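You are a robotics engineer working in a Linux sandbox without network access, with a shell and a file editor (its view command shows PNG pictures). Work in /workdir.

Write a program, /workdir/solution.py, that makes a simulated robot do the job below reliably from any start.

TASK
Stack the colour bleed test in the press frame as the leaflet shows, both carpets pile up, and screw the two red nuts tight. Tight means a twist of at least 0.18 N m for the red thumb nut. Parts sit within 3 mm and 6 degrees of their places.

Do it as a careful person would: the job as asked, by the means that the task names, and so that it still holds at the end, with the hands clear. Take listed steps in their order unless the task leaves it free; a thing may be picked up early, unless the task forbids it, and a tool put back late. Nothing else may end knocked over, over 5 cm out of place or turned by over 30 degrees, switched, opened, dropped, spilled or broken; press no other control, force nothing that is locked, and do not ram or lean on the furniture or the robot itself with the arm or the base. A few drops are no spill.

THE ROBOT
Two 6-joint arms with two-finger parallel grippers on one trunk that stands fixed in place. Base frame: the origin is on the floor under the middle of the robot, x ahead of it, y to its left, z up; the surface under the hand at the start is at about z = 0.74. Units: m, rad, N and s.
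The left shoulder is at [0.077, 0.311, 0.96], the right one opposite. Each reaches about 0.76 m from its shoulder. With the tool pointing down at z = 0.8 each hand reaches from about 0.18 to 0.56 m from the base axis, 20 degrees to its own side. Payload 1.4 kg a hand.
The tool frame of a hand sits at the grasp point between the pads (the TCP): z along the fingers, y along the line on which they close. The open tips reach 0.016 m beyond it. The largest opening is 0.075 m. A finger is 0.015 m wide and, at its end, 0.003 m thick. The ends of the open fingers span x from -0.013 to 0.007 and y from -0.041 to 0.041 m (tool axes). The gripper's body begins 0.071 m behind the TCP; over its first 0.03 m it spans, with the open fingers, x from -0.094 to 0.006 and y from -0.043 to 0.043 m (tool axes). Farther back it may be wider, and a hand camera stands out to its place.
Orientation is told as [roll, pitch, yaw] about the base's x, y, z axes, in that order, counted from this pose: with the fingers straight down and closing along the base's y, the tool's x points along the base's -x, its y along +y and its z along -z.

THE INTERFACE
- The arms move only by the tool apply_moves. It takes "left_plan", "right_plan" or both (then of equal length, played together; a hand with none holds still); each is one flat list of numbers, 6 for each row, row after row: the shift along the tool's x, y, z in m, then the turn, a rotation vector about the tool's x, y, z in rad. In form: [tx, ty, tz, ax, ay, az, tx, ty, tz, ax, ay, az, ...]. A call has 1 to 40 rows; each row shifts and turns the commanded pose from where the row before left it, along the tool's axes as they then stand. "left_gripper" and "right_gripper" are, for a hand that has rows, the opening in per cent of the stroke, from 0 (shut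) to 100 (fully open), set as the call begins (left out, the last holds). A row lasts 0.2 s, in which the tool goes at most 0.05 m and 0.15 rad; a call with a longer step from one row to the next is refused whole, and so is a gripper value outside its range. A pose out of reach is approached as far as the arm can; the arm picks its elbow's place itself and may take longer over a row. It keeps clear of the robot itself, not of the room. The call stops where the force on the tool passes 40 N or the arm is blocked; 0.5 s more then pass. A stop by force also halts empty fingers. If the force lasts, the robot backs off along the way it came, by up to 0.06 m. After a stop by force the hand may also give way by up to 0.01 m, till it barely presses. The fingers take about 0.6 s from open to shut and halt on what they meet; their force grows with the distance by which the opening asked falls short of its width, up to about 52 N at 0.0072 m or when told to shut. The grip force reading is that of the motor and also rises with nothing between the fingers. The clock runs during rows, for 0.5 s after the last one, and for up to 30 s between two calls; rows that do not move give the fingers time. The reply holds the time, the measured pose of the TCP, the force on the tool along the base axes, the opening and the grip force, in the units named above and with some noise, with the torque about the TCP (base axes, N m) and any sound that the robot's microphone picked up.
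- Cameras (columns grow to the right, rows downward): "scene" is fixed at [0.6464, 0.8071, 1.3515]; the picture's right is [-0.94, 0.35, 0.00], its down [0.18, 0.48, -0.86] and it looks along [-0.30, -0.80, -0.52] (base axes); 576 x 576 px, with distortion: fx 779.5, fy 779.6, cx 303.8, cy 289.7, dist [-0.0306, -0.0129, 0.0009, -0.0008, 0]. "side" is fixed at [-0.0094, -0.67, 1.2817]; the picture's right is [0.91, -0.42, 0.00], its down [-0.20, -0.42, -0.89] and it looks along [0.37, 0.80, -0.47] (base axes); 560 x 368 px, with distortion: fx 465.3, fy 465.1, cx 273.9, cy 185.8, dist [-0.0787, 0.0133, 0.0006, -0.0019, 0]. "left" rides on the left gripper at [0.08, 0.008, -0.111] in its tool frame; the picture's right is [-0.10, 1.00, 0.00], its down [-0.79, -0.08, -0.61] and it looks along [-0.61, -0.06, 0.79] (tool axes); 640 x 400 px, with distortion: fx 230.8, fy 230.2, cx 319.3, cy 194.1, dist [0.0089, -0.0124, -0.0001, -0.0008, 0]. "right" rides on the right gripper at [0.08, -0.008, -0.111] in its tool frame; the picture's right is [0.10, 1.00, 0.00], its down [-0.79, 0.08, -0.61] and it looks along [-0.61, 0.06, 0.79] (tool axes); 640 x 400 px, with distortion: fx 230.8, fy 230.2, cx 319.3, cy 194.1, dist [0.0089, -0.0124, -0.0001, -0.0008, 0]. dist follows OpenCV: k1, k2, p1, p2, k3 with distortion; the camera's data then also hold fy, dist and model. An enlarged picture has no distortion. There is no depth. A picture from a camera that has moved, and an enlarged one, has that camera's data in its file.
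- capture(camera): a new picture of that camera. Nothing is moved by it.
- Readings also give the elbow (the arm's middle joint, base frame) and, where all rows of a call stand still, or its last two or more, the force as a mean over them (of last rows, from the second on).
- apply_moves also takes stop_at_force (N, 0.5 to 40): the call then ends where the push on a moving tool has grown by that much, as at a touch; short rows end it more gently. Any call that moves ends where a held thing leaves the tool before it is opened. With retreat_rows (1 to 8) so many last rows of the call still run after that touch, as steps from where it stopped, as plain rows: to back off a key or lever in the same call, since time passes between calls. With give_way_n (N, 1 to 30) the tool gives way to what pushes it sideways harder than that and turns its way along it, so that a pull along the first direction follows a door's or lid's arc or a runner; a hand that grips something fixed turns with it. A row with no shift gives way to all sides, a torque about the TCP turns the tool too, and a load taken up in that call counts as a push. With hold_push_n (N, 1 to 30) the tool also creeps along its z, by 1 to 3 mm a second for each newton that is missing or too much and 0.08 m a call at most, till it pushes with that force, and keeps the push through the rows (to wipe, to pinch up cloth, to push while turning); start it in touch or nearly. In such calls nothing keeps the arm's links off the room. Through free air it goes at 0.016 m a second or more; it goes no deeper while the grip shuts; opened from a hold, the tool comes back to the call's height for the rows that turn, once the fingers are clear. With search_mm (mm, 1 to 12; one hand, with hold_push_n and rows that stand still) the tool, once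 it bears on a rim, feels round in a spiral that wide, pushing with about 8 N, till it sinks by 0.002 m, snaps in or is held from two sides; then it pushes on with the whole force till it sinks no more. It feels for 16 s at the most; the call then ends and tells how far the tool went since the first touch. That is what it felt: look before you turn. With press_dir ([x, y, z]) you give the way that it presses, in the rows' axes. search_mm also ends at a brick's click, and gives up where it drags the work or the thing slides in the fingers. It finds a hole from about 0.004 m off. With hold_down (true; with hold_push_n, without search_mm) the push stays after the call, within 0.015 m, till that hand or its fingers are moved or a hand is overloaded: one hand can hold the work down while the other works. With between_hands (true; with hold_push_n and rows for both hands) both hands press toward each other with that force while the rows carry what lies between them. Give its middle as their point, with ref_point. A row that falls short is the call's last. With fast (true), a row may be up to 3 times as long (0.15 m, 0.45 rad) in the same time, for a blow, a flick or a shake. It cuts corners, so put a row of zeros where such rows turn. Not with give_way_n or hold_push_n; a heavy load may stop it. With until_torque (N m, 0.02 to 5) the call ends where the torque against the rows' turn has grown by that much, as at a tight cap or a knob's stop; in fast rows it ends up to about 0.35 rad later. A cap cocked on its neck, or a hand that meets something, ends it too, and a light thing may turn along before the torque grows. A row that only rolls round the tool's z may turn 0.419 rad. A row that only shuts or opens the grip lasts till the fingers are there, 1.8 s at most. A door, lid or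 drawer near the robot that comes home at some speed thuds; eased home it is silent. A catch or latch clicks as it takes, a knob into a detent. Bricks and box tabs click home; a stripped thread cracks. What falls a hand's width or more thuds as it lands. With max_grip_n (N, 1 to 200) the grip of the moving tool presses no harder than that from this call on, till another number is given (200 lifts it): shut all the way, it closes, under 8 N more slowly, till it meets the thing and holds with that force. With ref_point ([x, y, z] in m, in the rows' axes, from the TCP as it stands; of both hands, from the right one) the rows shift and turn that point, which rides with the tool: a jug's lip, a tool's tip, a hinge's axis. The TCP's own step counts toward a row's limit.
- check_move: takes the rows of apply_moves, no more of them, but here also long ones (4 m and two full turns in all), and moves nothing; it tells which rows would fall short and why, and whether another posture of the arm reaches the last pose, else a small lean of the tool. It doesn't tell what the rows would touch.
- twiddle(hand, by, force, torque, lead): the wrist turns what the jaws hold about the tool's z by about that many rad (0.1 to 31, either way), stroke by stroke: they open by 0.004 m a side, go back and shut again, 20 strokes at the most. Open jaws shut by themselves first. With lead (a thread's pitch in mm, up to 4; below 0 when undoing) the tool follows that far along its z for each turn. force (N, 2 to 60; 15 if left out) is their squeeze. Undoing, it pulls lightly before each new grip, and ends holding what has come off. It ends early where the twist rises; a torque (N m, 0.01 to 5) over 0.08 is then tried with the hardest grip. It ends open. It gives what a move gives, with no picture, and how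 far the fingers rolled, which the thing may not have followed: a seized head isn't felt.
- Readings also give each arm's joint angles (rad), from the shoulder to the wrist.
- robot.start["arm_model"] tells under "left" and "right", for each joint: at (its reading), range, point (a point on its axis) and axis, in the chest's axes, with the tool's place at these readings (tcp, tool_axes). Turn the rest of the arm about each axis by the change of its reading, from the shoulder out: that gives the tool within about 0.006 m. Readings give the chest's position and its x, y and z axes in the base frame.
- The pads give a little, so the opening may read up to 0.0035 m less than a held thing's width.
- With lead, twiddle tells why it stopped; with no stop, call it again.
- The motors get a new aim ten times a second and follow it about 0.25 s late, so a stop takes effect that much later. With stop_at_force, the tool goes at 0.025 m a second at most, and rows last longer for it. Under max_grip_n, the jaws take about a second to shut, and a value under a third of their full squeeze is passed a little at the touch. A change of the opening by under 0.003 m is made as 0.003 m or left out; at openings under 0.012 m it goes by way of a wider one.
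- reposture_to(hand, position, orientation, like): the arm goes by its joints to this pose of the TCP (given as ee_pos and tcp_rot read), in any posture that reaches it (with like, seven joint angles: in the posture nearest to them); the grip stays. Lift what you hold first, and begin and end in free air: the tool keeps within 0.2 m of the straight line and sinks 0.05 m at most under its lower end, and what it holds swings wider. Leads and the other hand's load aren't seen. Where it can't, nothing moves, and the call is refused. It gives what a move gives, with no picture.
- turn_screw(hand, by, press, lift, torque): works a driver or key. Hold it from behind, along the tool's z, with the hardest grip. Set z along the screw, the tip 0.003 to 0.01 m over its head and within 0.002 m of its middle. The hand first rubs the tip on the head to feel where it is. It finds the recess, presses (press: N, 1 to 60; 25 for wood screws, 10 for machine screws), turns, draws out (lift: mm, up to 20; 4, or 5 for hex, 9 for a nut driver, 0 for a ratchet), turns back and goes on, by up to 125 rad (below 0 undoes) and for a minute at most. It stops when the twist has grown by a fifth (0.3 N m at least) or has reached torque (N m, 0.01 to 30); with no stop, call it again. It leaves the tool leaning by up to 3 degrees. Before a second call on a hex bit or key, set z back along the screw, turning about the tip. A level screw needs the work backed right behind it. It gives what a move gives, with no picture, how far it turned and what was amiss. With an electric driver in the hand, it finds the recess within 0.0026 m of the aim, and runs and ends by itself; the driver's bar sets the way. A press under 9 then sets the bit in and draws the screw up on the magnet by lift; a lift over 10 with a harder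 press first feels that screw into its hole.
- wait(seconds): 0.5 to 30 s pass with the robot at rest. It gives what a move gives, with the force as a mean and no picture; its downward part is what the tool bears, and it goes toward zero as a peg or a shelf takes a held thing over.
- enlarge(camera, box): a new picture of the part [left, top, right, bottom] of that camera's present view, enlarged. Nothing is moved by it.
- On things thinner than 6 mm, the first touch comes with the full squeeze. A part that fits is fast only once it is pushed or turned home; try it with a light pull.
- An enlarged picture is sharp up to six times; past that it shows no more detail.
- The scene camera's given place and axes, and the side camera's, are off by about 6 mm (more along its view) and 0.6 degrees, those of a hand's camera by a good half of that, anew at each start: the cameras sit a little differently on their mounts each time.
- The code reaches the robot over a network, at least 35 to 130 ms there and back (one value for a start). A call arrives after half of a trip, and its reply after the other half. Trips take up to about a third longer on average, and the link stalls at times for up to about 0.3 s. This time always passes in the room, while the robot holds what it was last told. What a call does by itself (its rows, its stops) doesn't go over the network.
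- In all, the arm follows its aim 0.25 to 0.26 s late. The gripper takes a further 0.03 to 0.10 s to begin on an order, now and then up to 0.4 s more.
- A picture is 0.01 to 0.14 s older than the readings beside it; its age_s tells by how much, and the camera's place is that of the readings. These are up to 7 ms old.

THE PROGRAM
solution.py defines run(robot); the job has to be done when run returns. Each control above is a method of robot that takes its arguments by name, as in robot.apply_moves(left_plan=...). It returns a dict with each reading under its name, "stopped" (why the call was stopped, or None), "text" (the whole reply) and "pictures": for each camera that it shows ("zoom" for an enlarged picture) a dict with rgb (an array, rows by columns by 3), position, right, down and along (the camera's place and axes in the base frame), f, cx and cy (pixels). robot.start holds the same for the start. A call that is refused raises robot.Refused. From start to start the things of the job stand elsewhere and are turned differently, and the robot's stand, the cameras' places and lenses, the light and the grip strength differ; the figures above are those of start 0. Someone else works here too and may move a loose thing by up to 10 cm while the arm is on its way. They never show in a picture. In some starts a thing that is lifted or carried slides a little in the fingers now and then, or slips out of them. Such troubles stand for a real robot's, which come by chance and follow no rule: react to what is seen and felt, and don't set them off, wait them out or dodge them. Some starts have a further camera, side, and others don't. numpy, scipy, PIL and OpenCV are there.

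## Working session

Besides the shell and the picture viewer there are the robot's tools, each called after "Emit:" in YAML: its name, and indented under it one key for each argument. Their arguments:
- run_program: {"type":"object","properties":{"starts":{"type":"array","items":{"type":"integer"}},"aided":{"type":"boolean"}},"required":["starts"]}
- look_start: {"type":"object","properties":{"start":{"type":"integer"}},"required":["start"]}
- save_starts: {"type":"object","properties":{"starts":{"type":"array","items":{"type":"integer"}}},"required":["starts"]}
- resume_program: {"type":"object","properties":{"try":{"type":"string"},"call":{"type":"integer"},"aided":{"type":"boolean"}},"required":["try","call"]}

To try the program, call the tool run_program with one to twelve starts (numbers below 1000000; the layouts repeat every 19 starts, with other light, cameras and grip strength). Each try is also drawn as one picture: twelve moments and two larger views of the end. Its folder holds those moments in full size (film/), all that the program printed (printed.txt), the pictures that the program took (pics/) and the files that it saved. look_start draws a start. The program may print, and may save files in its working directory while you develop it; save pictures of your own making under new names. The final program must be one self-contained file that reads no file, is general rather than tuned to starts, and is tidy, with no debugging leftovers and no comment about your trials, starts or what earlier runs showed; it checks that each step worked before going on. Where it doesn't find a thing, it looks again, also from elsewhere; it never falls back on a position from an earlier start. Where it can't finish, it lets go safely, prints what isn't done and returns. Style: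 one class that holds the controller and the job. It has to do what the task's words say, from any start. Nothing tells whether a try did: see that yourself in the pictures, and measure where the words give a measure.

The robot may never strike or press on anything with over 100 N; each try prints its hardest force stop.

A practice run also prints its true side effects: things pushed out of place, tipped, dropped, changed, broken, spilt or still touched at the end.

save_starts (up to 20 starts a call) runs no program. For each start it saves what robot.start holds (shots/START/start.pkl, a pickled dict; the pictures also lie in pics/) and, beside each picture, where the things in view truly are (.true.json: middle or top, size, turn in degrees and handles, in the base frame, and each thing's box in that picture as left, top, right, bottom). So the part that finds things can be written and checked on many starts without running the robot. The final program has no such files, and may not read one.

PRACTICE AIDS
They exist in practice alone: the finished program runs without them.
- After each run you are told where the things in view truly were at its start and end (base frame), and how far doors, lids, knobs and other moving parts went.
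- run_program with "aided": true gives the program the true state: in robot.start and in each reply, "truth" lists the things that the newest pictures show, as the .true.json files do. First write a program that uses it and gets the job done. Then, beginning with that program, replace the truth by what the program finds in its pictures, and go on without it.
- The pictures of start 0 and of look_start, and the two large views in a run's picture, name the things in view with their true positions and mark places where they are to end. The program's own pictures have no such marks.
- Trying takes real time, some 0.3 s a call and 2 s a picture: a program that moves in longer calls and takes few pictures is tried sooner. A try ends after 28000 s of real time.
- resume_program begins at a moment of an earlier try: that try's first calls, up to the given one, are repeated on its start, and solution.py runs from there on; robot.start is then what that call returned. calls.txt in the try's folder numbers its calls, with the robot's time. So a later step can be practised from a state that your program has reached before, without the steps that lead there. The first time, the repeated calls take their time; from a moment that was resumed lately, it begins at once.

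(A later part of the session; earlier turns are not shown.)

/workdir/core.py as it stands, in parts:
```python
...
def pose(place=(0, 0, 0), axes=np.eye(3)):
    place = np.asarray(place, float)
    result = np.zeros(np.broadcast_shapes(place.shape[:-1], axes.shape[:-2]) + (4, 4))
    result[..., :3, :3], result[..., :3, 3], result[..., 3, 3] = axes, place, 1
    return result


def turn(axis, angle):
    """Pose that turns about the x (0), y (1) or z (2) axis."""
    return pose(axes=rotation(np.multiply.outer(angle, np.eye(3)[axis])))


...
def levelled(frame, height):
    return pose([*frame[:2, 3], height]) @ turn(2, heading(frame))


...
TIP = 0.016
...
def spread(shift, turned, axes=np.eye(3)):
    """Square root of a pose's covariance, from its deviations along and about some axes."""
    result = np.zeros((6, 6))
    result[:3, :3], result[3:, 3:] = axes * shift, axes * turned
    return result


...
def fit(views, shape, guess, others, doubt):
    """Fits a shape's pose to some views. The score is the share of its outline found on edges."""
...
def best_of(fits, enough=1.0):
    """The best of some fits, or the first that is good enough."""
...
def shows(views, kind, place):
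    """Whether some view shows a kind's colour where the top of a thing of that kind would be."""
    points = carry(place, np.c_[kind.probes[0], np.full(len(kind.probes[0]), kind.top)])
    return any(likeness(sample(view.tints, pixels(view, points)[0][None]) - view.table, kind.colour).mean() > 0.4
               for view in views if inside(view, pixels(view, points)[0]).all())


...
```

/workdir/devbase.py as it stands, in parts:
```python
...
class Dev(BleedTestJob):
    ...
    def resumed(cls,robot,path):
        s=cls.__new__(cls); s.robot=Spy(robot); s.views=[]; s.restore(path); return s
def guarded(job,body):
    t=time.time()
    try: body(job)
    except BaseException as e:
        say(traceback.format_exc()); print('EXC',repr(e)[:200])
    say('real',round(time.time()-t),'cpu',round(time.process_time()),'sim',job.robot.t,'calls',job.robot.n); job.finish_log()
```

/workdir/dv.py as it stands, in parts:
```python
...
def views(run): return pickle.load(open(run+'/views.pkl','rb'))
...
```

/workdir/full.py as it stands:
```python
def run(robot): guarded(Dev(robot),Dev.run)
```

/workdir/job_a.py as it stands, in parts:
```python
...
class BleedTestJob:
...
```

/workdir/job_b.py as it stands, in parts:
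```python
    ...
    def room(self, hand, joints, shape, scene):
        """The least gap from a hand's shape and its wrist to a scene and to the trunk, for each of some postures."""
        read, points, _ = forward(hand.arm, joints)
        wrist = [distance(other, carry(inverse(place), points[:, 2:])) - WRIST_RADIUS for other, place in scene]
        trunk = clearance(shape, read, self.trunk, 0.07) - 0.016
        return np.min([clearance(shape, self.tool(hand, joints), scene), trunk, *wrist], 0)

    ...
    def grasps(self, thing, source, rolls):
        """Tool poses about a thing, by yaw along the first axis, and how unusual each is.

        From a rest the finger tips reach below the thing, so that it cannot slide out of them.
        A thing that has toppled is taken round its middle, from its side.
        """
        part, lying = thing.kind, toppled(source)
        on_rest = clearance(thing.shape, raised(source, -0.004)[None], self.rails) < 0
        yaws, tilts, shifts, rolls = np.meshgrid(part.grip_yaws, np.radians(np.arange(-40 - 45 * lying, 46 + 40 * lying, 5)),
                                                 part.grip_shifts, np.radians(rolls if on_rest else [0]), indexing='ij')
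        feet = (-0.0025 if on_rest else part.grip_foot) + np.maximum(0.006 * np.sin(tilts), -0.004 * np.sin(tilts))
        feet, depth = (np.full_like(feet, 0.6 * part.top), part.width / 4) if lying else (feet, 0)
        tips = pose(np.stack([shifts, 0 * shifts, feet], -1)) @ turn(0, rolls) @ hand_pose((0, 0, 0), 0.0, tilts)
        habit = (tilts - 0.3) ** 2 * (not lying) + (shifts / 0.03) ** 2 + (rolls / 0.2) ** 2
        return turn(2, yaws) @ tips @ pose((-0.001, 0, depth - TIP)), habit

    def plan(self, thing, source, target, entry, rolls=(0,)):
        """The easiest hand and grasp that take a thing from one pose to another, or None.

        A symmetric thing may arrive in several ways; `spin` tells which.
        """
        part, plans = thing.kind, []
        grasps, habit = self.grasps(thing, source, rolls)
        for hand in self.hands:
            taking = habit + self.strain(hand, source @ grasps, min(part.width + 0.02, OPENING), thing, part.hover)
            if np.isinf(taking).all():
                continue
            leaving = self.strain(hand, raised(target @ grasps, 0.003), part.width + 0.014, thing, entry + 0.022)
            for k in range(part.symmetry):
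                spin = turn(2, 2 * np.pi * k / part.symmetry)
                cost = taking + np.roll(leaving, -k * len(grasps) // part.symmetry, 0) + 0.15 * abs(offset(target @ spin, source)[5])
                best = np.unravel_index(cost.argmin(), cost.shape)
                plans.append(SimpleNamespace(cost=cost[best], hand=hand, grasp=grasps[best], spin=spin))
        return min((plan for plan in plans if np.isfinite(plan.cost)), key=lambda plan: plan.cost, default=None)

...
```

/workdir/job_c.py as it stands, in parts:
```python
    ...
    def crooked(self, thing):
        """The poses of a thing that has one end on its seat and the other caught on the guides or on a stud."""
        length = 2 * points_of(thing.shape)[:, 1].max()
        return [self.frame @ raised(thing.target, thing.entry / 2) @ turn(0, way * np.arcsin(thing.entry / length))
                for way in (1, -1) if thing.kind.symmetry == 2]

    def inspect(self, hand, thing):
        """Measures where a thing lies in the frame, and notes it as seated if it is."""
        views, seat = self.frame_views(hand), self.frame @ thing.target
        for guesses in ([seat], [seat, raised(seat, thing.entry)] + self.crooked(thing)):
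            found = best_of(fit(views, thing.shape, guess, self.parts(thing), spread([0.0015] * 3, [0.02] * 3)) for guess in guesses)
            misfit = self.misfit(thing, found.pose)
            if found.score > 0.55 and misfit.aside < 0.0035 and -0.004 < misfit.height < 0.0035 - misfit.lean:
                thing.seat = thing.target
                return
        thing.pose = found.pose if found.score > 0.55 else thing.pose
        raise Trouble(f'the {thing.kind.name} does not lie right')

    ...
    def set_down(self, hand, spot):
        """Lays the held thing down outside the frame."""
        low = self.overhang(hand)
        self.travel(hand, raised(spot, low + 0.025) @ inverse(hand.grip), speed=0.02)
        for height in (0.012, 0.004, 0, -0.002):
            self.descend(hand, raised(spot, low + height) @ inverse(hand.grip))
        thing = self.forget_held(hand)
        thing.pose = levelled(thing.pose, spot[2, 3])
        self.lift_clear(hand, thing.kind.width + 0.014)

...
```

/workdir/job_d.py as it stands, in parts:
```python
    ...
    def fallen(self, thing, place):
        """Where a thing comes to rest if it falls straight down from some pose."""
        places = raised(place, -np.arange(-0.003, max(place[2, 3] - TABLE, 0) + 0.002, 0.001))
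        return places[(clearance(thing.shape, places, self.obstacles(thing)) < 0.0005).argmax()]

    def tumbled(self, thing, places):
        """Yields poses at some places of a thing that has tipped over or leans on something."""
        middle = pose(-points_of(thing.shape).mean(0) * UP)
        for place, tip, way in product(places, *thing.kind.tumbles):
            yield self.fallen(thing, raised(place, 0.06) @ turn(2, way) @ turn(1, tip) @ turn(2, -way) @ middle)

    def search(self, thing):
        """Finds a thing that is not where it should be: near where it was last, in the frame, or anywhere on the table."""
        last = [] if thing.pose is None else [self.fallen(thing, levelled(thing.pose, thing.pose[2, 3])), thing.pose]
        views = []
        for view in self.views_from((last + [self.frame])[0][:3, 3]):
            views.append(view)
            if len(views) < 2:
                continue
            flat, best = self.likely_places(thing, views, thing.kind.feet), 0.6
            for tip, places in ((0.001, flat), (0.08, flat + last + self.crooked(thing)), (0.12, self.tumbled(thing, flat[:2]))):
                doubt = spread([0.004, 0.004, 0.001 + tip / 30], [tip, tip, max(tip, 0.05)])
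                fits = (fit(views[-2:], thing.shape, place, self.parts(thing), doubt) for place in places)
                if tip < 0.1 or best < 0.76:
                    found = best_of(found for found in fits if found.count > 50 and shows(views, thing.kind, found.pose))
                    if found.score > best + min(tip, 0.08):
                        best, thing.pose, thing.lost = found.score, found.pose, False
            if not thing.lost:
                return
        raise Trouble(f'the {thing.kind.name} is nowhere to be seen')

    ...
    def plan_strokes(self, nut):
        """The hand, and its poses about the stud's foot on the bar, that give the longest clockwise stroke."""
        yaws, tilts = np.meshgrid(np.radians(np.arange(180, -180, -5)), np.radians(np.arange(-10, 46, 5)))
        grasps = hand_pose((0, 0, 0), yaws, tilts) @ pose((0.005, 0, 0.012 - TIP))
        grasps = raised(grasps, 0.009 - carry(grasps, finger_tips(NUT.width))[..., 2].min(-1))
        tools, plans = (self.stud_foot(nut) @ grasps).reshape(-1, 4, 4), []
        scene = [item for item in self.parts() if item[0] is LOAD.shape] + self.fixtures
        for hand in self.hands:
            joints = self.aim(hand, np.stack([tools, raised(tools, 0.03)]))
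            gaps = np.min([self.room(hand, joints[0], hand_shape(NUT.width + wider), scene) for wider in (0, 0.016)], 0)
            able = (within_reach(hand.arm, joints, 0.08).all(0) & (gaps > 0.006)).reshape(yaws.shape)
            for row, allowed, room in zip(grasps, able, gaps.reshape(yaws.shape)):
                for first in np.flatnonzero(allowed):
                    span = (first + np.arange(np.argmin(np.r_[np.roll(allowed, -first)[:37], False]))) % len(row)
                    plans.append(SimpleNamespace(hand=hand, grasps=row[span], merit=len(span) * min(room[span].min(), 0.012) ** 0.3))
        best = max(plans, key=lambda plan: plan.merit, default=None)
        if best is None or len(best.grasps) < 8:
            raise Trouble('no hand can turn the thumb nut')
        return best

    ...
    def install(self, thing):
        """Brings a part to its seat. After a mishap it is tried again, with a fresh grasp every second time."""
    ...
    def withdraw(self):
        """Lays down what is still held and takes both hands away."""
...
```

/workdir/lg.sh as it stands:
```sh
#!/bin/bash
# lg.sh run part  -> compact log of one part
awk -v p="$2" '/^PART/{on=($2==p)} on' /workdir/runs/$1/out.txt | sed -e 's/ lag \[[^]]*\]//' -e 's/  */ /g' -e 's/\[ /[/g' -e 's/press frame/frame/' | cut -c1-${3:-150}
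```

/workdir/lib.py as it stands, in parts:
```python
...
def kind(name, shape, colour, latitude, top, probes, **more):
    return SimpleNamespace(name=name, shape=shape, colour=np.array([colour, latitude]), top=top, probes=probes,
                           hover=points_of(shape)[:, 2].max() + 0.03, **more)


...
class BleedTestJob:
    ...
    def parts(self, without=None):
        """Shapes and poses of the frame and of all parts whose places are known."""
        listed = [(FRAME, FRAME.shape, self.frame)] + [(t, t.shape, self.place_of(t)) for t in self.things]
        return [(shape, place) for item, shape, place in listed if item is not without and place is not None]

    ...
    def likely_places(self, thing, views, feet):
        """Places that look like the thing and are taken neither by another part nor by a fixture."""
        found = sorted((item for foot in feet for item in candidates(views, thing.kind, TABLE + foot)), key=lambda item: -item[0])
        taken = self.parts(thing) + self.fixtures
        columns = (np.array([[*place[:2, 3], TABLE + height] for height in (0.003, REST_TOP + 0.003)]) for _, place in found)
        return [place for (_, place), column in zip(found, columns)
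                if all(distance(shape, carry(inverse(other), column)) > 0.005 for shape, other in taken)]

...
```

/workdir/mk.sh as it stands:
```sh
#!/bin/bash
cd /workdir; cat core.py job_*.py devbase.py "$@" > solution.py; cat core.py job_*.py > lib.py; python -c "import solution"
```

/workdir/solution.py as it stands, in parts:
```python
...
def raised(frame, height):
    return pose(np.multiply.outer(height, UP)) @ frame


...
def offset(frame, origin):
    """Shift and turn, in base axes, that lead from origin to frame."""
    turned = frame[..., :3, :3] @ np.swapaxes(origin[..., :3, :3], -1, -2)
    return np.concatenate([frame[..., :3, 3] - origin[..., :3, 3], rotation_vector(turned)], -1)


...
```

```bash
cd /workdir; python - <<'E'
b=open('job_b.py').read()
old=b[b.index('        habit = (tilts - 0.3)'):b.index('    def plan(')]
new='''        grasps = turn(2, yaws) @ tips @ pose((-0.001, 0, depth - TIP))
        return grasps, (tilts - 0.3) ** 2 * (not lying) + (shifts / 0.03) ** 2 + ((source @ grasps)[..., 2, 1] / 0.2) ** 2

'''
open('job_b.py','w').write(b.replace(old,new))
c=open('job_c.py').read()
c=c.replace("thing.pose = levelled(thing.pose, spot[2, 3])","thing.pose = self.fallen(thing, levelled(thing.pose, spot[2, 3]))")
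open('job_c.py','w').write(c)
d=open('job_d.py').read()
old=d[d.index('            flat, best = self.likely_places'):d.index("            if not thing.lost:\n                return")]
new='''            flat, best = self.likely_places(thing, views, thing.kind.feet), 0.6
            for tip, places, enough in ((0.001, flat, 1.0), (0.08, flat + last + self.crooked(thing), 0.76),
                                        (0.12, self.tumbled(thing, flat[:2]), 0.0)):
                doubt = spread([0.004, 0.004, 0.001 + tip / 30], [tip, tip, max(tip, 0.05)])
                fits = (fit(views[-2:], thing.shape, place, self.parts(thing), doubt) for place in places)
                found = best_of(found for found in fits if found.count > 50 and shows(views, thing.kind, found.pose))
                if found.score > best + min(tip, 0.08):
                    best, thing.pose, thing.lost = found.score, found.pose, False
                if best > enough:
                    break
'''
open('job_d.py','w').write(d.replace(old,new))
E
cat > res1.py <<'E'
import os,re
AT={2071:588,2075:584,2076:594,2082:563}
def body(j):
    j.things[6].lost=True; j.install(j.things[6]); j.withdraw()
def run(robot):
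    n=int(re.findall(r'start(\d+)',os.getcwd())[-1]); guarded(Dev.resumed(robot,f'/workdir/runs/035_start{n}/s{AT[n]}.pkl'),body)
E
./mk.sh res1.py; grep -n "^58[0-9]" runs/035_start2071/calls.txt | cut -c1-150; ./lg.sh 035_start2071 6 | head -40
```

```text
580:580 850.8 s apply_moves
581:581 851.9 s wait
582:582 851.9 s capture
583:583 855.4 s apply_moves
584:584 856.6 s wait
585:585 856.7 s capture
586:586 859.7 s apply_moves
587:587 860.8 s wait
588:588 860.8 s capture
589:589 866.9 s apply_moves
PART 6 press load 549 796.1
 PICK right cost 1.6 yaw -30 tilt -14 shift [0.0044 -0.0026 0.0282]
 fit [553] press load 0.83 [94] [4.9 -1.4 1.7 -0. 0. -1.6]
 step pick 554 err [1. 0.5 -0. 0.3 1.5 0.4] 
 fit [556] press load 0.82 [93] [0.3 0.2 -0. -0. 0. -0.3]
 step pick 557 err [0.6 -0.9 1.1 1.3 -1.6 -4.2] 
 step pick 558 err [0.6 -1. 0.4 1.8 -0.5 -6. ] 
 step pick 559 err [0.3 -0.4 0. 2.4 -2.9 -1.1] 
 squeeze 560 0.0496 52.7
 DROP 562 press load 2/37 [0.015 -0.001 0.039]
 REGROUP 565 Trouble('the press load slipped out of the fingers')
 squeeze 569 0.014 0.1
 fit [573, 576] press load 0.53 [97, 101] [5.7 -4.3 0.5 0.1 0. -0.6]
 fit [573, 576] press load 0.61 [97, 103] [6.7 -0.4 0.8 128.9 -7.9 -1.3]
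 fit [573, 576] press load 0.22 [102, 98] [6. 0.5 2.6 43.4 97. 0.8]
 fit [573, 576] press load 0.30 [64, 98] [5.5 0.9 1.9 20.1 10.4 -0.3]
 fit [576, 579] press load 0.51 [102, 60] [-0. 3.7 0.9 0. -0. -0.7]
 fit [576, 579] press load 0.35 [65, 29] [-3.4 0.3 0.2 -0. -0. 0.6]
 fit [576, 579] press load 0.61 [101, 63] [0.2 7. 3.2 116.1 -35.1 -0.7]
 fit [576, 579] press load 0.41 [62, 28] [-0.1 0.2 1.1 -4.3 -106.6 -0.7]
 fit [576, 579] press load 0.19 [96, 104] [-4.1 -0.2 -0.1 -30.4 -8.6 -0.1]
 fit [576, 579] press load 0.26 [103, 100] [8.2 -1.6 0.2 30.8 144. 1.4]
 fit [579, 582] press load 0.43 [60, 0] [-3.1 2. 0.1 -0. 0. -0.2]
 fit [579, 582] press load 0.45 [61, 0] [-2.2 1.6 1.1 2.1 -35.1 0.4]
 fit [579, 582] press load 0.12 [96, 0] [-1.7 -0.9 0.1 25. -30.2 0.3]
 fit [579, 582] press load 0.12 [98, 0] [-5.7 -2.4 0.7 -8.5 -30.4 -0. ]
 fit [582, 585] press load 0.00 [0, 0] [0. 0. 0. 0. 0. 0.]
 fit [582, 585] press load 0.00 [0, 0] [0. 0. 0. 0. 0. 0.]
 fit [582, 585] press load 0.00 [0, 0] [0. 0. 0. 0. 0. 0.]
 fit [582, 585] press load 0.00 [0, 0] [0. 0. 0. 0. 0. 0.]
 fit [582, 585] press load 0.00 [0, 0] [0. 0. 0. 0. 0. 0.]
 fit [582, 585] press load 0.00 [0, 0] [0. 0. 0. 0. 0. 0.]
 fit [585, 588] press load 0.60 [0, 105] [-2.9 2.5 -0.1 0. -0. 0.1]
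 fit [585, 588] press load 0.00 [0, 0] [0. 0. 0. 0. 0. 0.]
 fit [585, 588] press load 0.67 [0, 104] [-0.2 5.3 -1.6 57.4 -77.5 -1.6]
 fit [585, 588] press load 0.00 [0, 0] [0. 0. 0. 0. 0. 0.]
 fit [585, 588] press load 0.13 [0, 101] [1.8 4.5 0.3 20.1 -4.9 0.1]
 fit [585, 588] press load 0.31 [0, 72] [-1.4 0.7 0.6 10.6 30.8 0.3]
 TRUTH FOUND press load true [-85. -246. 25.] -132.0 90 mine-true [-9.9 5.2 5.3] yaw -91.9 tilt 0.1
 PICK right cost 1.6 yaw 0 tilt 10 shift [-0.0018 0. 0.0145]
```

Emit:
resume_program:
  try: "035_start2071"
  call: 588
  aided: true

```text
start 2071: the program ran to its end; ended at 1044 s after 91 calls; force stops 0; side effects: none; picture: runs/036_start2071/film.png
truly, at the start (base frame, m): red carpet specimen middle [0.31, 0.208, 0.757], turned -81.0 degrees; white felt pad middle [0.385, 0.217, 0.755], turned -80.0 degrees; amber divider plate middle [0.418, -0.179, 0.755], turned -95.0 degrees; blue carpet specimen middle [0.343, -0.175, 0.757], turned -91.0 degrees; white felt pad middle [0.459, 0.227, 0.755], turned -85.0 degrees; pressure bar middle [0.217, 0.152, 0.754], turned -86.0 degrees; press load middle [0.219, -0.186, 0.771], turned -147.0 degrees; red thumb nut middle [0.473, 0.011, 0.75], turned 32.0 degrees; red thumb nut middle [0.258, -0.101, 0.75], turned 90.0 degrees; specimen rest middle [0.38, -0.177, 0.746], turned -93.0 degrees; press frame middle [0.385, 0.025, 0.783], turned -90.0 degrees; specimen rest middle [0.385, 0.217, 0.746], turned -83.0 degrees; leaflet middle [0.649, -0.053, 0.873], turned -87.0 degrees; blue tube plug middle [0.306, 0.453, 0.747], turned 1.0 degrees; blue tube plug middle [0.226, 0.453, 0.747], turned 1.0 degrees
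truly, at the end (base frame, m): red carpet specimen middle [0.386, 0.025, 0.76], turned -90.0 degrees; white felt pad middle [0.385, 0.024, 0.789], turned -90.0 degrees; amber divider plate middle [0.384, 0.026, 0.774], turned -90.0 degrees; blue carpet specimen middle [0.385, 0.026, 0.782], turned -90.0 degrees; white felt pad middle [0.384, 0.026, 0.768], turned -90.0 degrees; pressure bar middle [0.384, 0.026, 0.806], turned -90.0 degrees; press load middle [0.384, 0.026, 0.833], turned -54.0 degrees; red thumb nut middle [0.473, 0.011, 0.75], turned 32.0 degrees; red thumb nut middle [0.258, -0.101, 0.75], turned 90.0 degrees; blue tube plug middle [0.226, 0.453, 0.747], turned 1.0 degrees; blue tube plug middle [0.306, 0.453, 0.747], turned 1.0 degrees; specimen rest middle [0.385, 0.217, 0.746], turned -83.0 degrees; green tube plug middle [0.266, 0.633, 0.747], turned 1.0 degrees; yellow tube plug middle [0.346, 0.633, 0.747], turned 1.0 degrees; specimen rest middle [0.4, -0.175, 0.746], turned -88.0 degrees; red carpet strip middle [0.075, -0.712, 0.788], turned -180.0 degrees
```

```bash
cd /workdir; grep -v "^    fit" runs/036_start2071/out.txt | sed -e 's/ lag \[[^]]*\]//' -e 's/  */ /g' | cut -c1-170 | head -60; cat runs/036_start2071/printed.txt
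```

```text
PART 6 press load 588 0
 TRUTH FOUND press load true [ -85. -246. 25.] -132.0 90 mine-true [ 1.5 -1.2 -1.6] yaw -45.1 tilt 87.4
 PICK right cost 1.8 yaw -48 tilt -32 shift [-0.0014 0.0018 0.0268]
 step pick 604 err [-0.6 -0.1 -0.2 2.7 11.5 -8.2] 
 step pick 607 err [ 2.4 -0.7 0.3 -5.9 -6.2 -9.7] 
 step pick 608 err [ 0.3 -0.7 0. 1.1 -4.2 2.7] 
 step pick 609 err [-2.3 -0.7 -0.7 1.5 8.5 1.8] 
 squeeze 610 0.0496 51.8
 step set_down 613 err [ 2.1 -1.8 -1.3 -17.7 -19.5 3.2] h -44.3
 step set_down 614 err [ 0.4 -0.3 -0.8 -2.5 -1.2 2.9] h -51.5
 step set_down 615 err [ 0.5 -0.2 1. -1. 0.5 3. ] h -53.7
 step set_down 616 err [ 1.1 1.5 3.1 12.5 1. -2.1] h -53.6
 squeeze 618 0.0636 0.0
 PICK right cost 1.2 yaw 90 tilt 14 shift [-0. -0.0032 0.0293]
 step pick 623 err [ 1.8 0.5 2.2 6.9 -4.5 0.1] 
 step pick 626 err [-0.1 0. 1.2 1.1 -5.8 -1.3] 
 step pick 627 err [-1. -0.4 -1. -5.5 5.9 -1.1] 
 step pick 628 err [ 1.5 0.8 0.4 0.8 -7.2 -0.8] 
 squeeze 629 0.0488 51.7
 WITNESS 632 True [-57. 327. 269.]
 SEEN line_up [-0.7 -2.2 26.7 0.1 0.1 -0.2] aside 2.3
 TRUTH watch press load true [ -1. -2. 137.] -55.0 0 mine-true [ 0.4 -0.3 0.7] yaw -90.2 tilt 0.2
 SEEN line_up [ 1.3 -1. 8.6 0.1 0. -0.1] aside 1.7
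 TRUTH watch press load true [ 1. -1. 119.] -54.0 0 mine-true [ 0.4 -0.1 0.6] yaw -90.1 tilt 0.1
 SEEN line_up [-1.1 -0.1 3.9 -0.2 -0.1 0.1] aside 1.2
 TRUTH watch press load true [ -1. 0. 115.] -54.0 0 mine-true [-0.2 0. -0.1] yaw -89.9 tilt 0.2
 SEEN line_up [ 1.6 0.1 4. 0.2 -0.4 -0.1] aside 1.6
 TRUTH watch press load true [ 1. 0. 115.] -55.0 0 mine-true [0.4 0. 0. ] yaw -90.1 tilt 0.5
 SEEN line_up [-0.4 -0.1 2. -0.3 0.2 0.1] aside 0.5
 TRUTH watch press load true [ 0. 0. 113.] -54.0 0 mine-true [-0.3 0.1 0. ] yaw -89.9 tilt 0.4
 step line_up 662 err [ 0.2 0.5 1.4 5.1 -2.4 0.5] h 13.4
 step lower 663 err [-0.6 0.4 -1.2 1.5 -2.2 3.5] h 4.8
 step lower 664 err [-0.2 0.7 2.5 5.5 -4.8 2.6] h 1.0
 SEEN lower [ -0.5 0.9 -17.6 0.2 -0.2 0.1] aside 1.1
 TRUTH watch press load true [-1. 1. 93.] -54.0 0 mine-true [ 0.4 -0.2 0.4] yaw -89.9 tilt 0.3
 squeeze 671 0.064 0.0
 MISFIT 0.7 -0.1 0.1
 TRUTH END press load true [-1. 1. 93.] -54.0 0 mine-true [ 0.4 -0.4 -0.1] yaw -90.1 tilt 0.3
DONE 6 call 677
real 176 cpu 59 sim 1044.5 calls 679
```

View /workdir/runs/036_start2071/film.png

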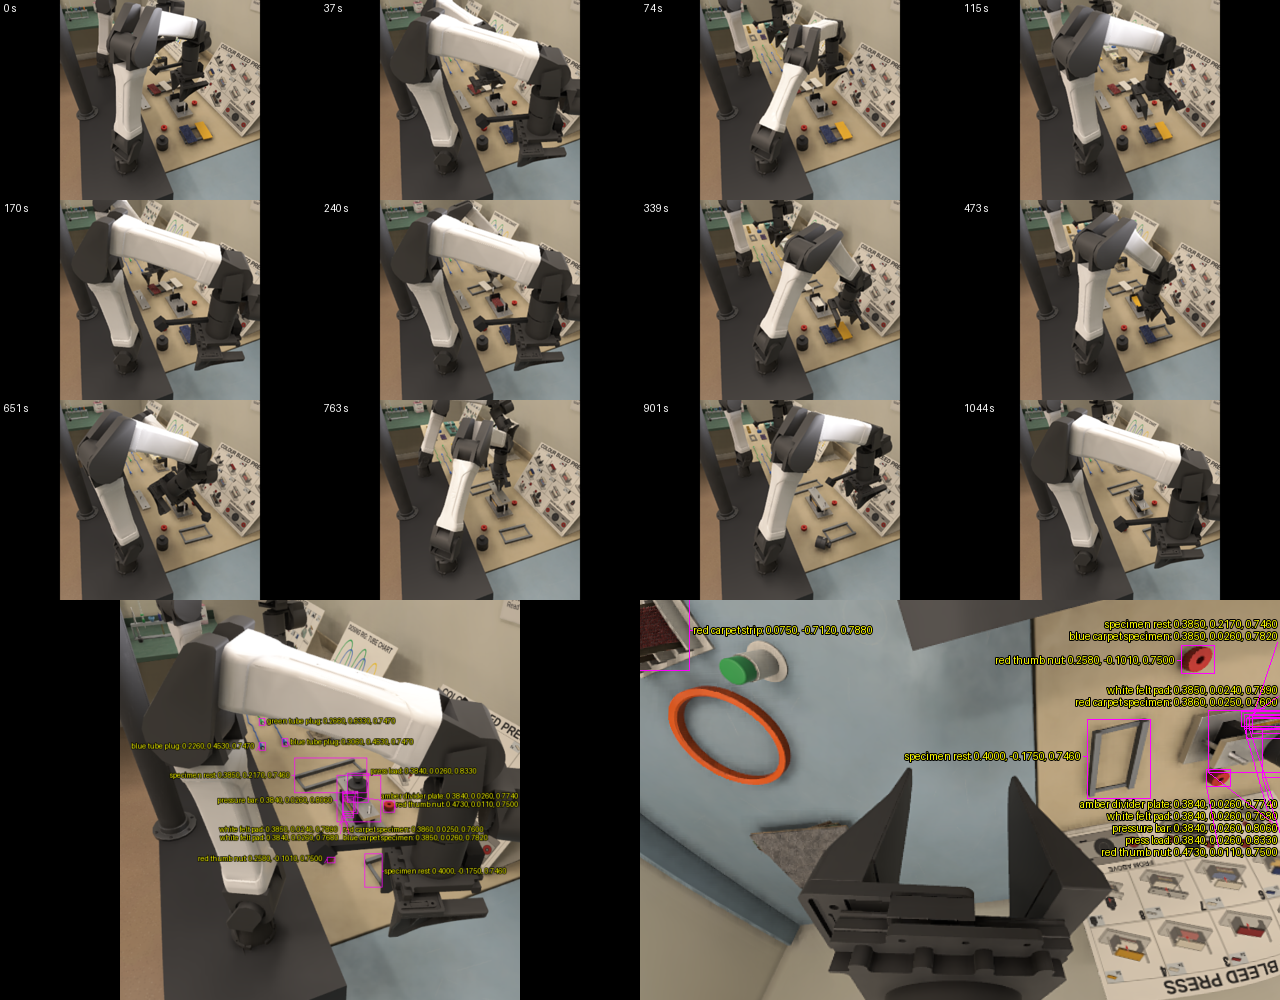

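Emit:
resume_program:
  try: "035_start2075"
  call: 584
  aided: true

```text
start 2075: the program ran to its end; ended at 1055 s after 64 calls; force stops 0; side effects: none; picture: runs/037_start2075/film.png
truly, at the start (base frame, m): red carpet specimen middle [0.304, 0.267, 0.757], turned -110.0 degrees; white felt pad middle [0.373, 0.24, 0.755], turned -109.0 degrees; amber divider plate middle [0.443, -0.21, 0.755], turned -79.0 degrees; blue carpet specimen middle [0.369, -0.227, 0.757], turned -75.0 degrees; white felt pad middle [0.443, 0.212, 0.755], turned -114.0 degrees; pressure bar middle [0.212, 0.079, 0.754], turned -82.0 degrees; press load middle [0.271, -0.159, 0.771], turned -114.0 degrees; red thumb nut middle [0.3, -0.051, 0.75], turned 67.0 degrees; red thumb nut middle [0.467, -0.017, 0.75], turned -129.0 degrees; press frame middle [0.385, 0.025, 0.783], turned -90.0 degrees; specimen rest middle [0.373, 0.24, 0.746], turned -112.0 degrees; specimen rest middle [0.406, -0.219, 0.746], turned -77.0 degrees; leaflet middle [0.626, 0.006, 0.873], turned -93.0 degrees; blue tube plug middle [0.306, 0.453, 0.747], turned 1.0 degrees; blue tube plug middle [0.226, 0.453, 0.747], turned 1.0 degrees
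truly, at the end (base frame, m): red carpet specimen middle [0.384, 0.025, 0.76], turned -90.0 degrees; white felt pad middle [0.385, 0.024, 0.768], turned -90.0 degrees; amber divider plate middle [0.385, 0.025, 0.774], turned -91.0 degrees; blue carpet specimen middle [0.384, 0.026, 0.782], turned -90.0 degrees; white felt pad middle [0.384, 0.025, 0.789], turned -90.0 degrees; pressure bar middle [0.384, 0.026, 0.806], turned -90.0 degrees; press load middle [0.385, 0.025, 0.833], turned -71.0 degrees; red thumb nut middle [0.3, -0.051, 0.75], turned 67.0 degrees; red thumb nut middle [0.467, -0.017, 0.75], turned -129.0 degrees; blue tube plug middle [0.226, 0.453, 0.747], turned 1.0 degrees; blue tube plug middle [0.306, 0.453, 0.747], turned 1.0 degrees; specimen rest middle [0.374, 0.238, 0.746], turned -112.0 degrees; green tube plug middle [0.266, 0.633, 0.747], turned 1.0 degrees; specimen rest middle [0.406, -0.219, 0.746], turned -77.0 degrees; yellow tube plug middle [0.346, 0.633, 0.747], turned 1.0 degrees; red carpet strip middle [0.075, -0.712, 0.788], turned -180.0 degrees
```

Emit:
resume_program:
  try: "035_start2076"
  call: 594
  aided: true

```text
start 2076: the program ran to its end; ended at 1241 s after 67 calls; force stops 0; side effects: none; picture: runs/038_start2076/film.png
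truly, at the start (base frame, m): red carpet specimen middle [0.236, 0.162, 0.757], turned -96.0 degrees; white felt pad middle [0.31, 0.152, 0.755], turned -95.0 degrees; amber divider plate middle [0.481, -0.234, 0.755], turned -85.0 degrees; blue carpet specimen middle [0.406, -0.243, 0.757], turned -81.0 degrees; white felt pad middle [0.384, 0.141, 0.755], turned -100.0 degrees; pressure bar middle [0.236, -0.072, 0.754], turned -127.0 degrees; press load middle [0.3, -0.294, 0.771], turned 138.0 degrees; red thumb nut middle [0.482, 0.014, 0.75], turned -19.0 degrees; red thumb nut middle [0.319, -0.216, 0.75], turned 109.0 degrees; specimen rest middle [0.31, 0.152, 0.746], turned -98.0 degrees; press frame middle [0.385, -0.025, 0.783], turned -90.0 degrees; specimen rest middle [0.443, -0.239, 0.746], turned -83.0 degrees; leaflet middle [0.635, -0.043, 0.873], turned -89.0 degrees; blue tube plug middle [0.306, 0.403, 0.747], turned 1.0 degrees; blue tube plug middle [0.226, 0.403, 0.747], turned 1.0 degrees
truly, at the end (base frame, m): red carpet specimen middle [0.385, -0.025, 0.76], turned -90.0 degrees; white felt pad middle [0.385, -0.025, 0.768], turned -90.0 degrees; amber divider plate middle [0.384, -0.025, 0.774], turned -90.0 degrees; blue carpet specimen middle [0.385, -0.025, 0.782], turned -90.0 degrees; white felt pad middle [0.386, -0.026, 0.789], turned -90.0 degrees; pressure bar middle [0.384, -0.025, 0.806], turned -90.0 degrees; press load middle [0.222, -0.295, 0.765], turned 80.0 degrees; red thumb nut middle [0.482, 0.014, 0.75], turned -19.0 degrees; red thumb nut middle [0.319, -0.216, 0.75], turned 109.0 degrees; blue tube plug middle [0.226, 0.403, 0.747], turned 1.0 degrees; blue tube plug middle [0.306, 0.403, 0.747], turned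 1.0 degrees; specimen rest middle [0.443, -0.239, 0.746], turned -83.0 degrees; green tube plug middle [0.266, 0.583, 0.747], turned 1.0 degrees; green tube plug middle [0.186, 0.583, 0.747], turned 1.0 degrees; yellow tube plug middle [0.346, 0.583, 0.747], turned 1.0 degrees; specimen rest middle [0.31, 0.152, 0.746], turned -98.0 degrees
Mishap: no hand can bring the press load to its place.
Mishap: no hand can bring the press load to its place.
Mishap: no hand can bring the press load to its place.
Mishap: no hand can bring the press load to its place.
Mishap: no hand can bring the press load to its place.
Mishap: no hand can bring the press load to its place.
Mishap: no hand can bring the press load to its place.
Mishap: no hand can bring the press load to its place.
EXC Trouble('the press load is not in its place')
```

Emit:
resume_program:
  try: "035_start2082"
  call: 563
  aided: true

```text
start 2082: the program ran to its end; ended at 967 s after 77 calls; force stops 0; side effects: none; picture: runs/039_start2082/film.png
truly, at the start (base frame, m): red carpet specimen middle [0.338, 0.222, 0.757], turned -55.0 degrees; white felt pad middle [0.401, 0.263, 0.755], turned -54.0 degrees; amber divider plate middle [0.506, -0.215, 0.755], turned -110.0 degrees; blue carpet specimen middle [0.435, -0.192, 0.757], turned -106.0 degrees; white felt pad middle [0.464, 0.303, 0.755], turned -59.0 degrees; pressure bar middle [0.247, 0.066, 0.754], turned -95.0 degrees; press load middle [0.547, -0.04, 0.771], turned 110.0 degrees; red thumb nut middle [0.275, -0.215, 0.75], turned -91.0 degrees; red thumb nut middle [0.326, -0.064, 0.75], turned 97.0 degrees; specimen rest middle [0.401, 0.263, 0.746], turned -57.0 degrees; press frame middle [0.435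, 0.025, 0.783], turned -90.0 degrees; specimen rest middle [0.47, -0.204, 0.746], turned -108.0 degrees; blue tube plug middle [0.276, 0.453, 0.747], turned 1.0 degrees; blue tube plug middle [0.356, 0.453, 0.747], turned 1.0 degrees
truly, at the end (base frame, m): red carpet specimen middle [0.434, 0.024, 0.76], turned -90.0 degrees; white felt pad middle [0.436, 0.024, 0.768], turned -90.0 degrees; amber divider plate middle [0.435, 0.025, 0.774], turned -90.0 degrees; blue carpet specimen middle [0.434, 0.026, 0.782], turned -90.0 degrees; white felt pad middle [0.436, 0.024, 0.789], turned -90.0 degrees; pressure bar middle [0.434, 0.025, 0.806], turned -90.0 degrees; press load middle [0.434, 0.025, 0.833], turned -3.0 degrees; red thumb nut middle [0.275, -0.215, 0.75], turned -91.0 degrees; red thumb nut middle [0.326, -0.064, 0.75], turned 97.0 degrees; blue tube plug middle [0.276, 0.453, 0.747], turned 1.0 degrees; blue tube plug middle [0.356, 0.453, 0.747], turned 1.0 degrees; specimen rest middle [0.401, 0.263, 0.746], turned -57.0 degrees; green tube plug middle [0.236, 0.633, 0.747], turned 1.0 degrees; green tube plug middle [0.316, 0.633, 0.747], turned 1.0 degrees; yellow tube plug middle [0.396, 0.633, 0.747], turned 1.0 degrees; specimen rest middle [0.47, -0.204, 0.746], turned -108.0 degrees
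```

```bash
cd /workdir; for r in 037_start2075 038_start2076 039_start2082; do echo == $r; grep -E "FOUND|PICK|REGROUP|DONE|real" runs/$r/out.txt | sed -e 's/  */ /g' | cut -c1-170 | head -12; done
```

```text
== 037_start2075
 TRUTH FOUND press load true [-160. -109. 25.] -150.0 90 mine-true [-0.3 -2.3 -0.1] yaw -59.9 tilt 90.6
 PICK left cost 9.6 yaw -47 tilt 22 shift [ 0.0031 -0.0018 0.0246]
 PICK left cost 1.1 yaw -119 tilt 15 shift [-0.0016 -0.0027 0.0293]
DONE 6 call 646
real 199 cpu 111 sim 1055.2 calls 648
== 038_start2076
 REGROUP 601 Trouble('no hand can bring the press load to its place')
 REGROUP 610 Trouble('no hand can bring the press load to its place')
 REGROUP 618 Trouble('no hand can bring the press load to its place')
 REGROUP 627 Trouble('no hand can bring the press load to its place')
 REGROUP 635 Trouble('no hand can bring the press load to its place')
 REGROUP 643 Trouble('no hand can bring the press load to its place')
 REGROUP 651 Trouble('no hand can bring the press load to its place')
 REGROUP 659 Trouble('no hand can bring the press load to its place')
 i=[x is t for x in s.things].index(True); s.tag=i; say('PART',i,t.kind.name,s.robot.n,s.robot.t); super().install(t); s.dump(f'p{i}'); say('DONE',i,'call',s.robot.n)
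real 637 cpu 492 sim 1241.1 calls 661
== 039_start2082
 TRUTH FOUND press load true [ 55. -89. 36.] 103.0 60 mine-true [ 1. -0.1 -3.4] yaw -113.9 tilt 60.0
 PICK right cost 2.6 yaw 7 tilt 19 shift [0.0029 0.0008 0.026 ]
 PICK right cost 1.1 yaw 14 tilt 19 shift [-0.0044 -0.0012 0.0294]
DONE 6 call 638
real 134 cpu 43 sim 967.4 calls 640
```

```bash
cd /workdir; cat > final.sh <<'E'
#!/bin/bash
cd /workdir; { cat core.py job_a.py job_b.py job_c.py job_d.py; printf '\n\ndef run(robot):\n    BleedTestJob(robot).run()\n'; } > solution.py; python -c "import solution"; wc solution.py
E
chmod +x final.sh; ./final.sh; python -m pyflakes solution.py 2>&1 | head; awk 'length>130{print FILENAME": "FNR": "length}' solution.py; grep -n "#" solution.py | grep -v -- "-----"; python - <<'E'
import ast,re
src=open('/workdir/solution.py').read(); t=ast.parse(src)
names=[n.name for n in ast.walk(t) if isinstance(n,(ast.FunctionDef,ast.ClassDef))]+[x.id for n in t.body if isinstance(n,ast.Assign) for tg in n.targets for x in ast.walk(tg) if isinstance(x,ast.Name)]
print([n for n in names if len(re.findall(r'\b'+n+r'\b',src))<2])
E
```

```text
 1434  8968 77830 solution.py
python3.13: No module named pyflakes
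solution.py: 970: 133
solution.py: 1107: 133
solution.py: 1296: 133
595:# The leaflet's order: each part, its seat's y and z in the frame, and the height of the guides, studs or peg that take it.
880:        hand.arm.limits[3, 1] -= max(0.0, hand.errors[3] + 0.06)  # the wrist meets its stop by its true angle
['__init__', 'NOTHING']
```

```bash
cd /workdir; python - <<'E'
def sub(f,a,b):
    s=open(f).read(); assert s.count(a)==1,(f,a); open(f,'w').write(s.replace(a,b))
sub('job_b.py','''                cost = taking + np.roll(leaving, -k * len(grasps) // part.symmetry, 0) + 0.15 * abs(offset(target @ spin, source)[5])
''','''                cost = taking + np.roll(leaving, -k * len(grasps) // part.symmetry, 0)
                cost += 0.15 * abs(offset(target @ spin, source)[5])
''')
sub('job_c.py','''        for guesses in ([seat], [seat, raised(seat, thing.entry)] + self.crooked(thing)):
            found = best_of(fit(views, thing.shape, guess, self.parts(thing), spread([0.0015] * 3, [0.02] * 3)) for guess in guesses)
''','''        doubt = spread([0.0015] * 3, [0.02] * 3)
        for guesses in ([seat], [seat, raised(seat, thing.entry)] + self.crooked(thing)):
            found = best_of(fit(views, thing.shape, guess, self.parts(thing), doubt) for guess in guesses)
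''')
sub('job_d.py','''                    plans.append(SimpleNamespace(hand=hand, grasps=row[span], merit=len(span) * min(room[span].min(), 0.012) ** 0.3))
''','''                    merit = len(span) * min(room[span].min(), 0.012) ** 0.3
                    plans.append(SimpleNamespace(hand=hand, grasps=row[span], merit=merit))
''')
E
./mk.sh full.py; export OMP_NUM_THREADS=1; timeout 300 python dry.py 3 7 | cut -c1-400; ./final.sh; awk 'length>130' solution.py; cp solution.py old/final_v1.py
```

```text
3 rpet:r 1.3 y80 t25 W86/38 | felt:r 1.5 y81 t29 W90/43 | late:r 1.3 y98 t5 W85/38 | rpet:r 1.3 y102 t5 W85/37 | felt:l 1.4 y-103 t19 W82/32 |  bar:r 1.1 y-10 t19 W67/38 | load:r 1.1 y72 t19 W99/33 |  nut:l 1.1 y-50 t19 W64/37 |  nut:r 1.2 y-4 t29 W80/33 | Sr37 | Sr37 cpu 56 rows 1054
7 rpet:l 1.3 y-78 t19 W82/32 | felt:l 1.3 y-77 t14 W91/38 | late:r 3.1 y-58 t40 W93/37 | rpet:r 1.8 y-54 t24 W87/37 | felt:l 1.3 y-82 t14 W91/38 |  bar:l 1.2 y37 t19 W52/33 | load:l 1.1 y-93 t25 W102/33 |  nut:l 1.2 y-6 t25 W65/38 |  nut:r 1.1 y67 t14 W83/38 | Sl37 | Sr37 cpu 40 rows 1131
 1437  8975 77908 solution.py
```

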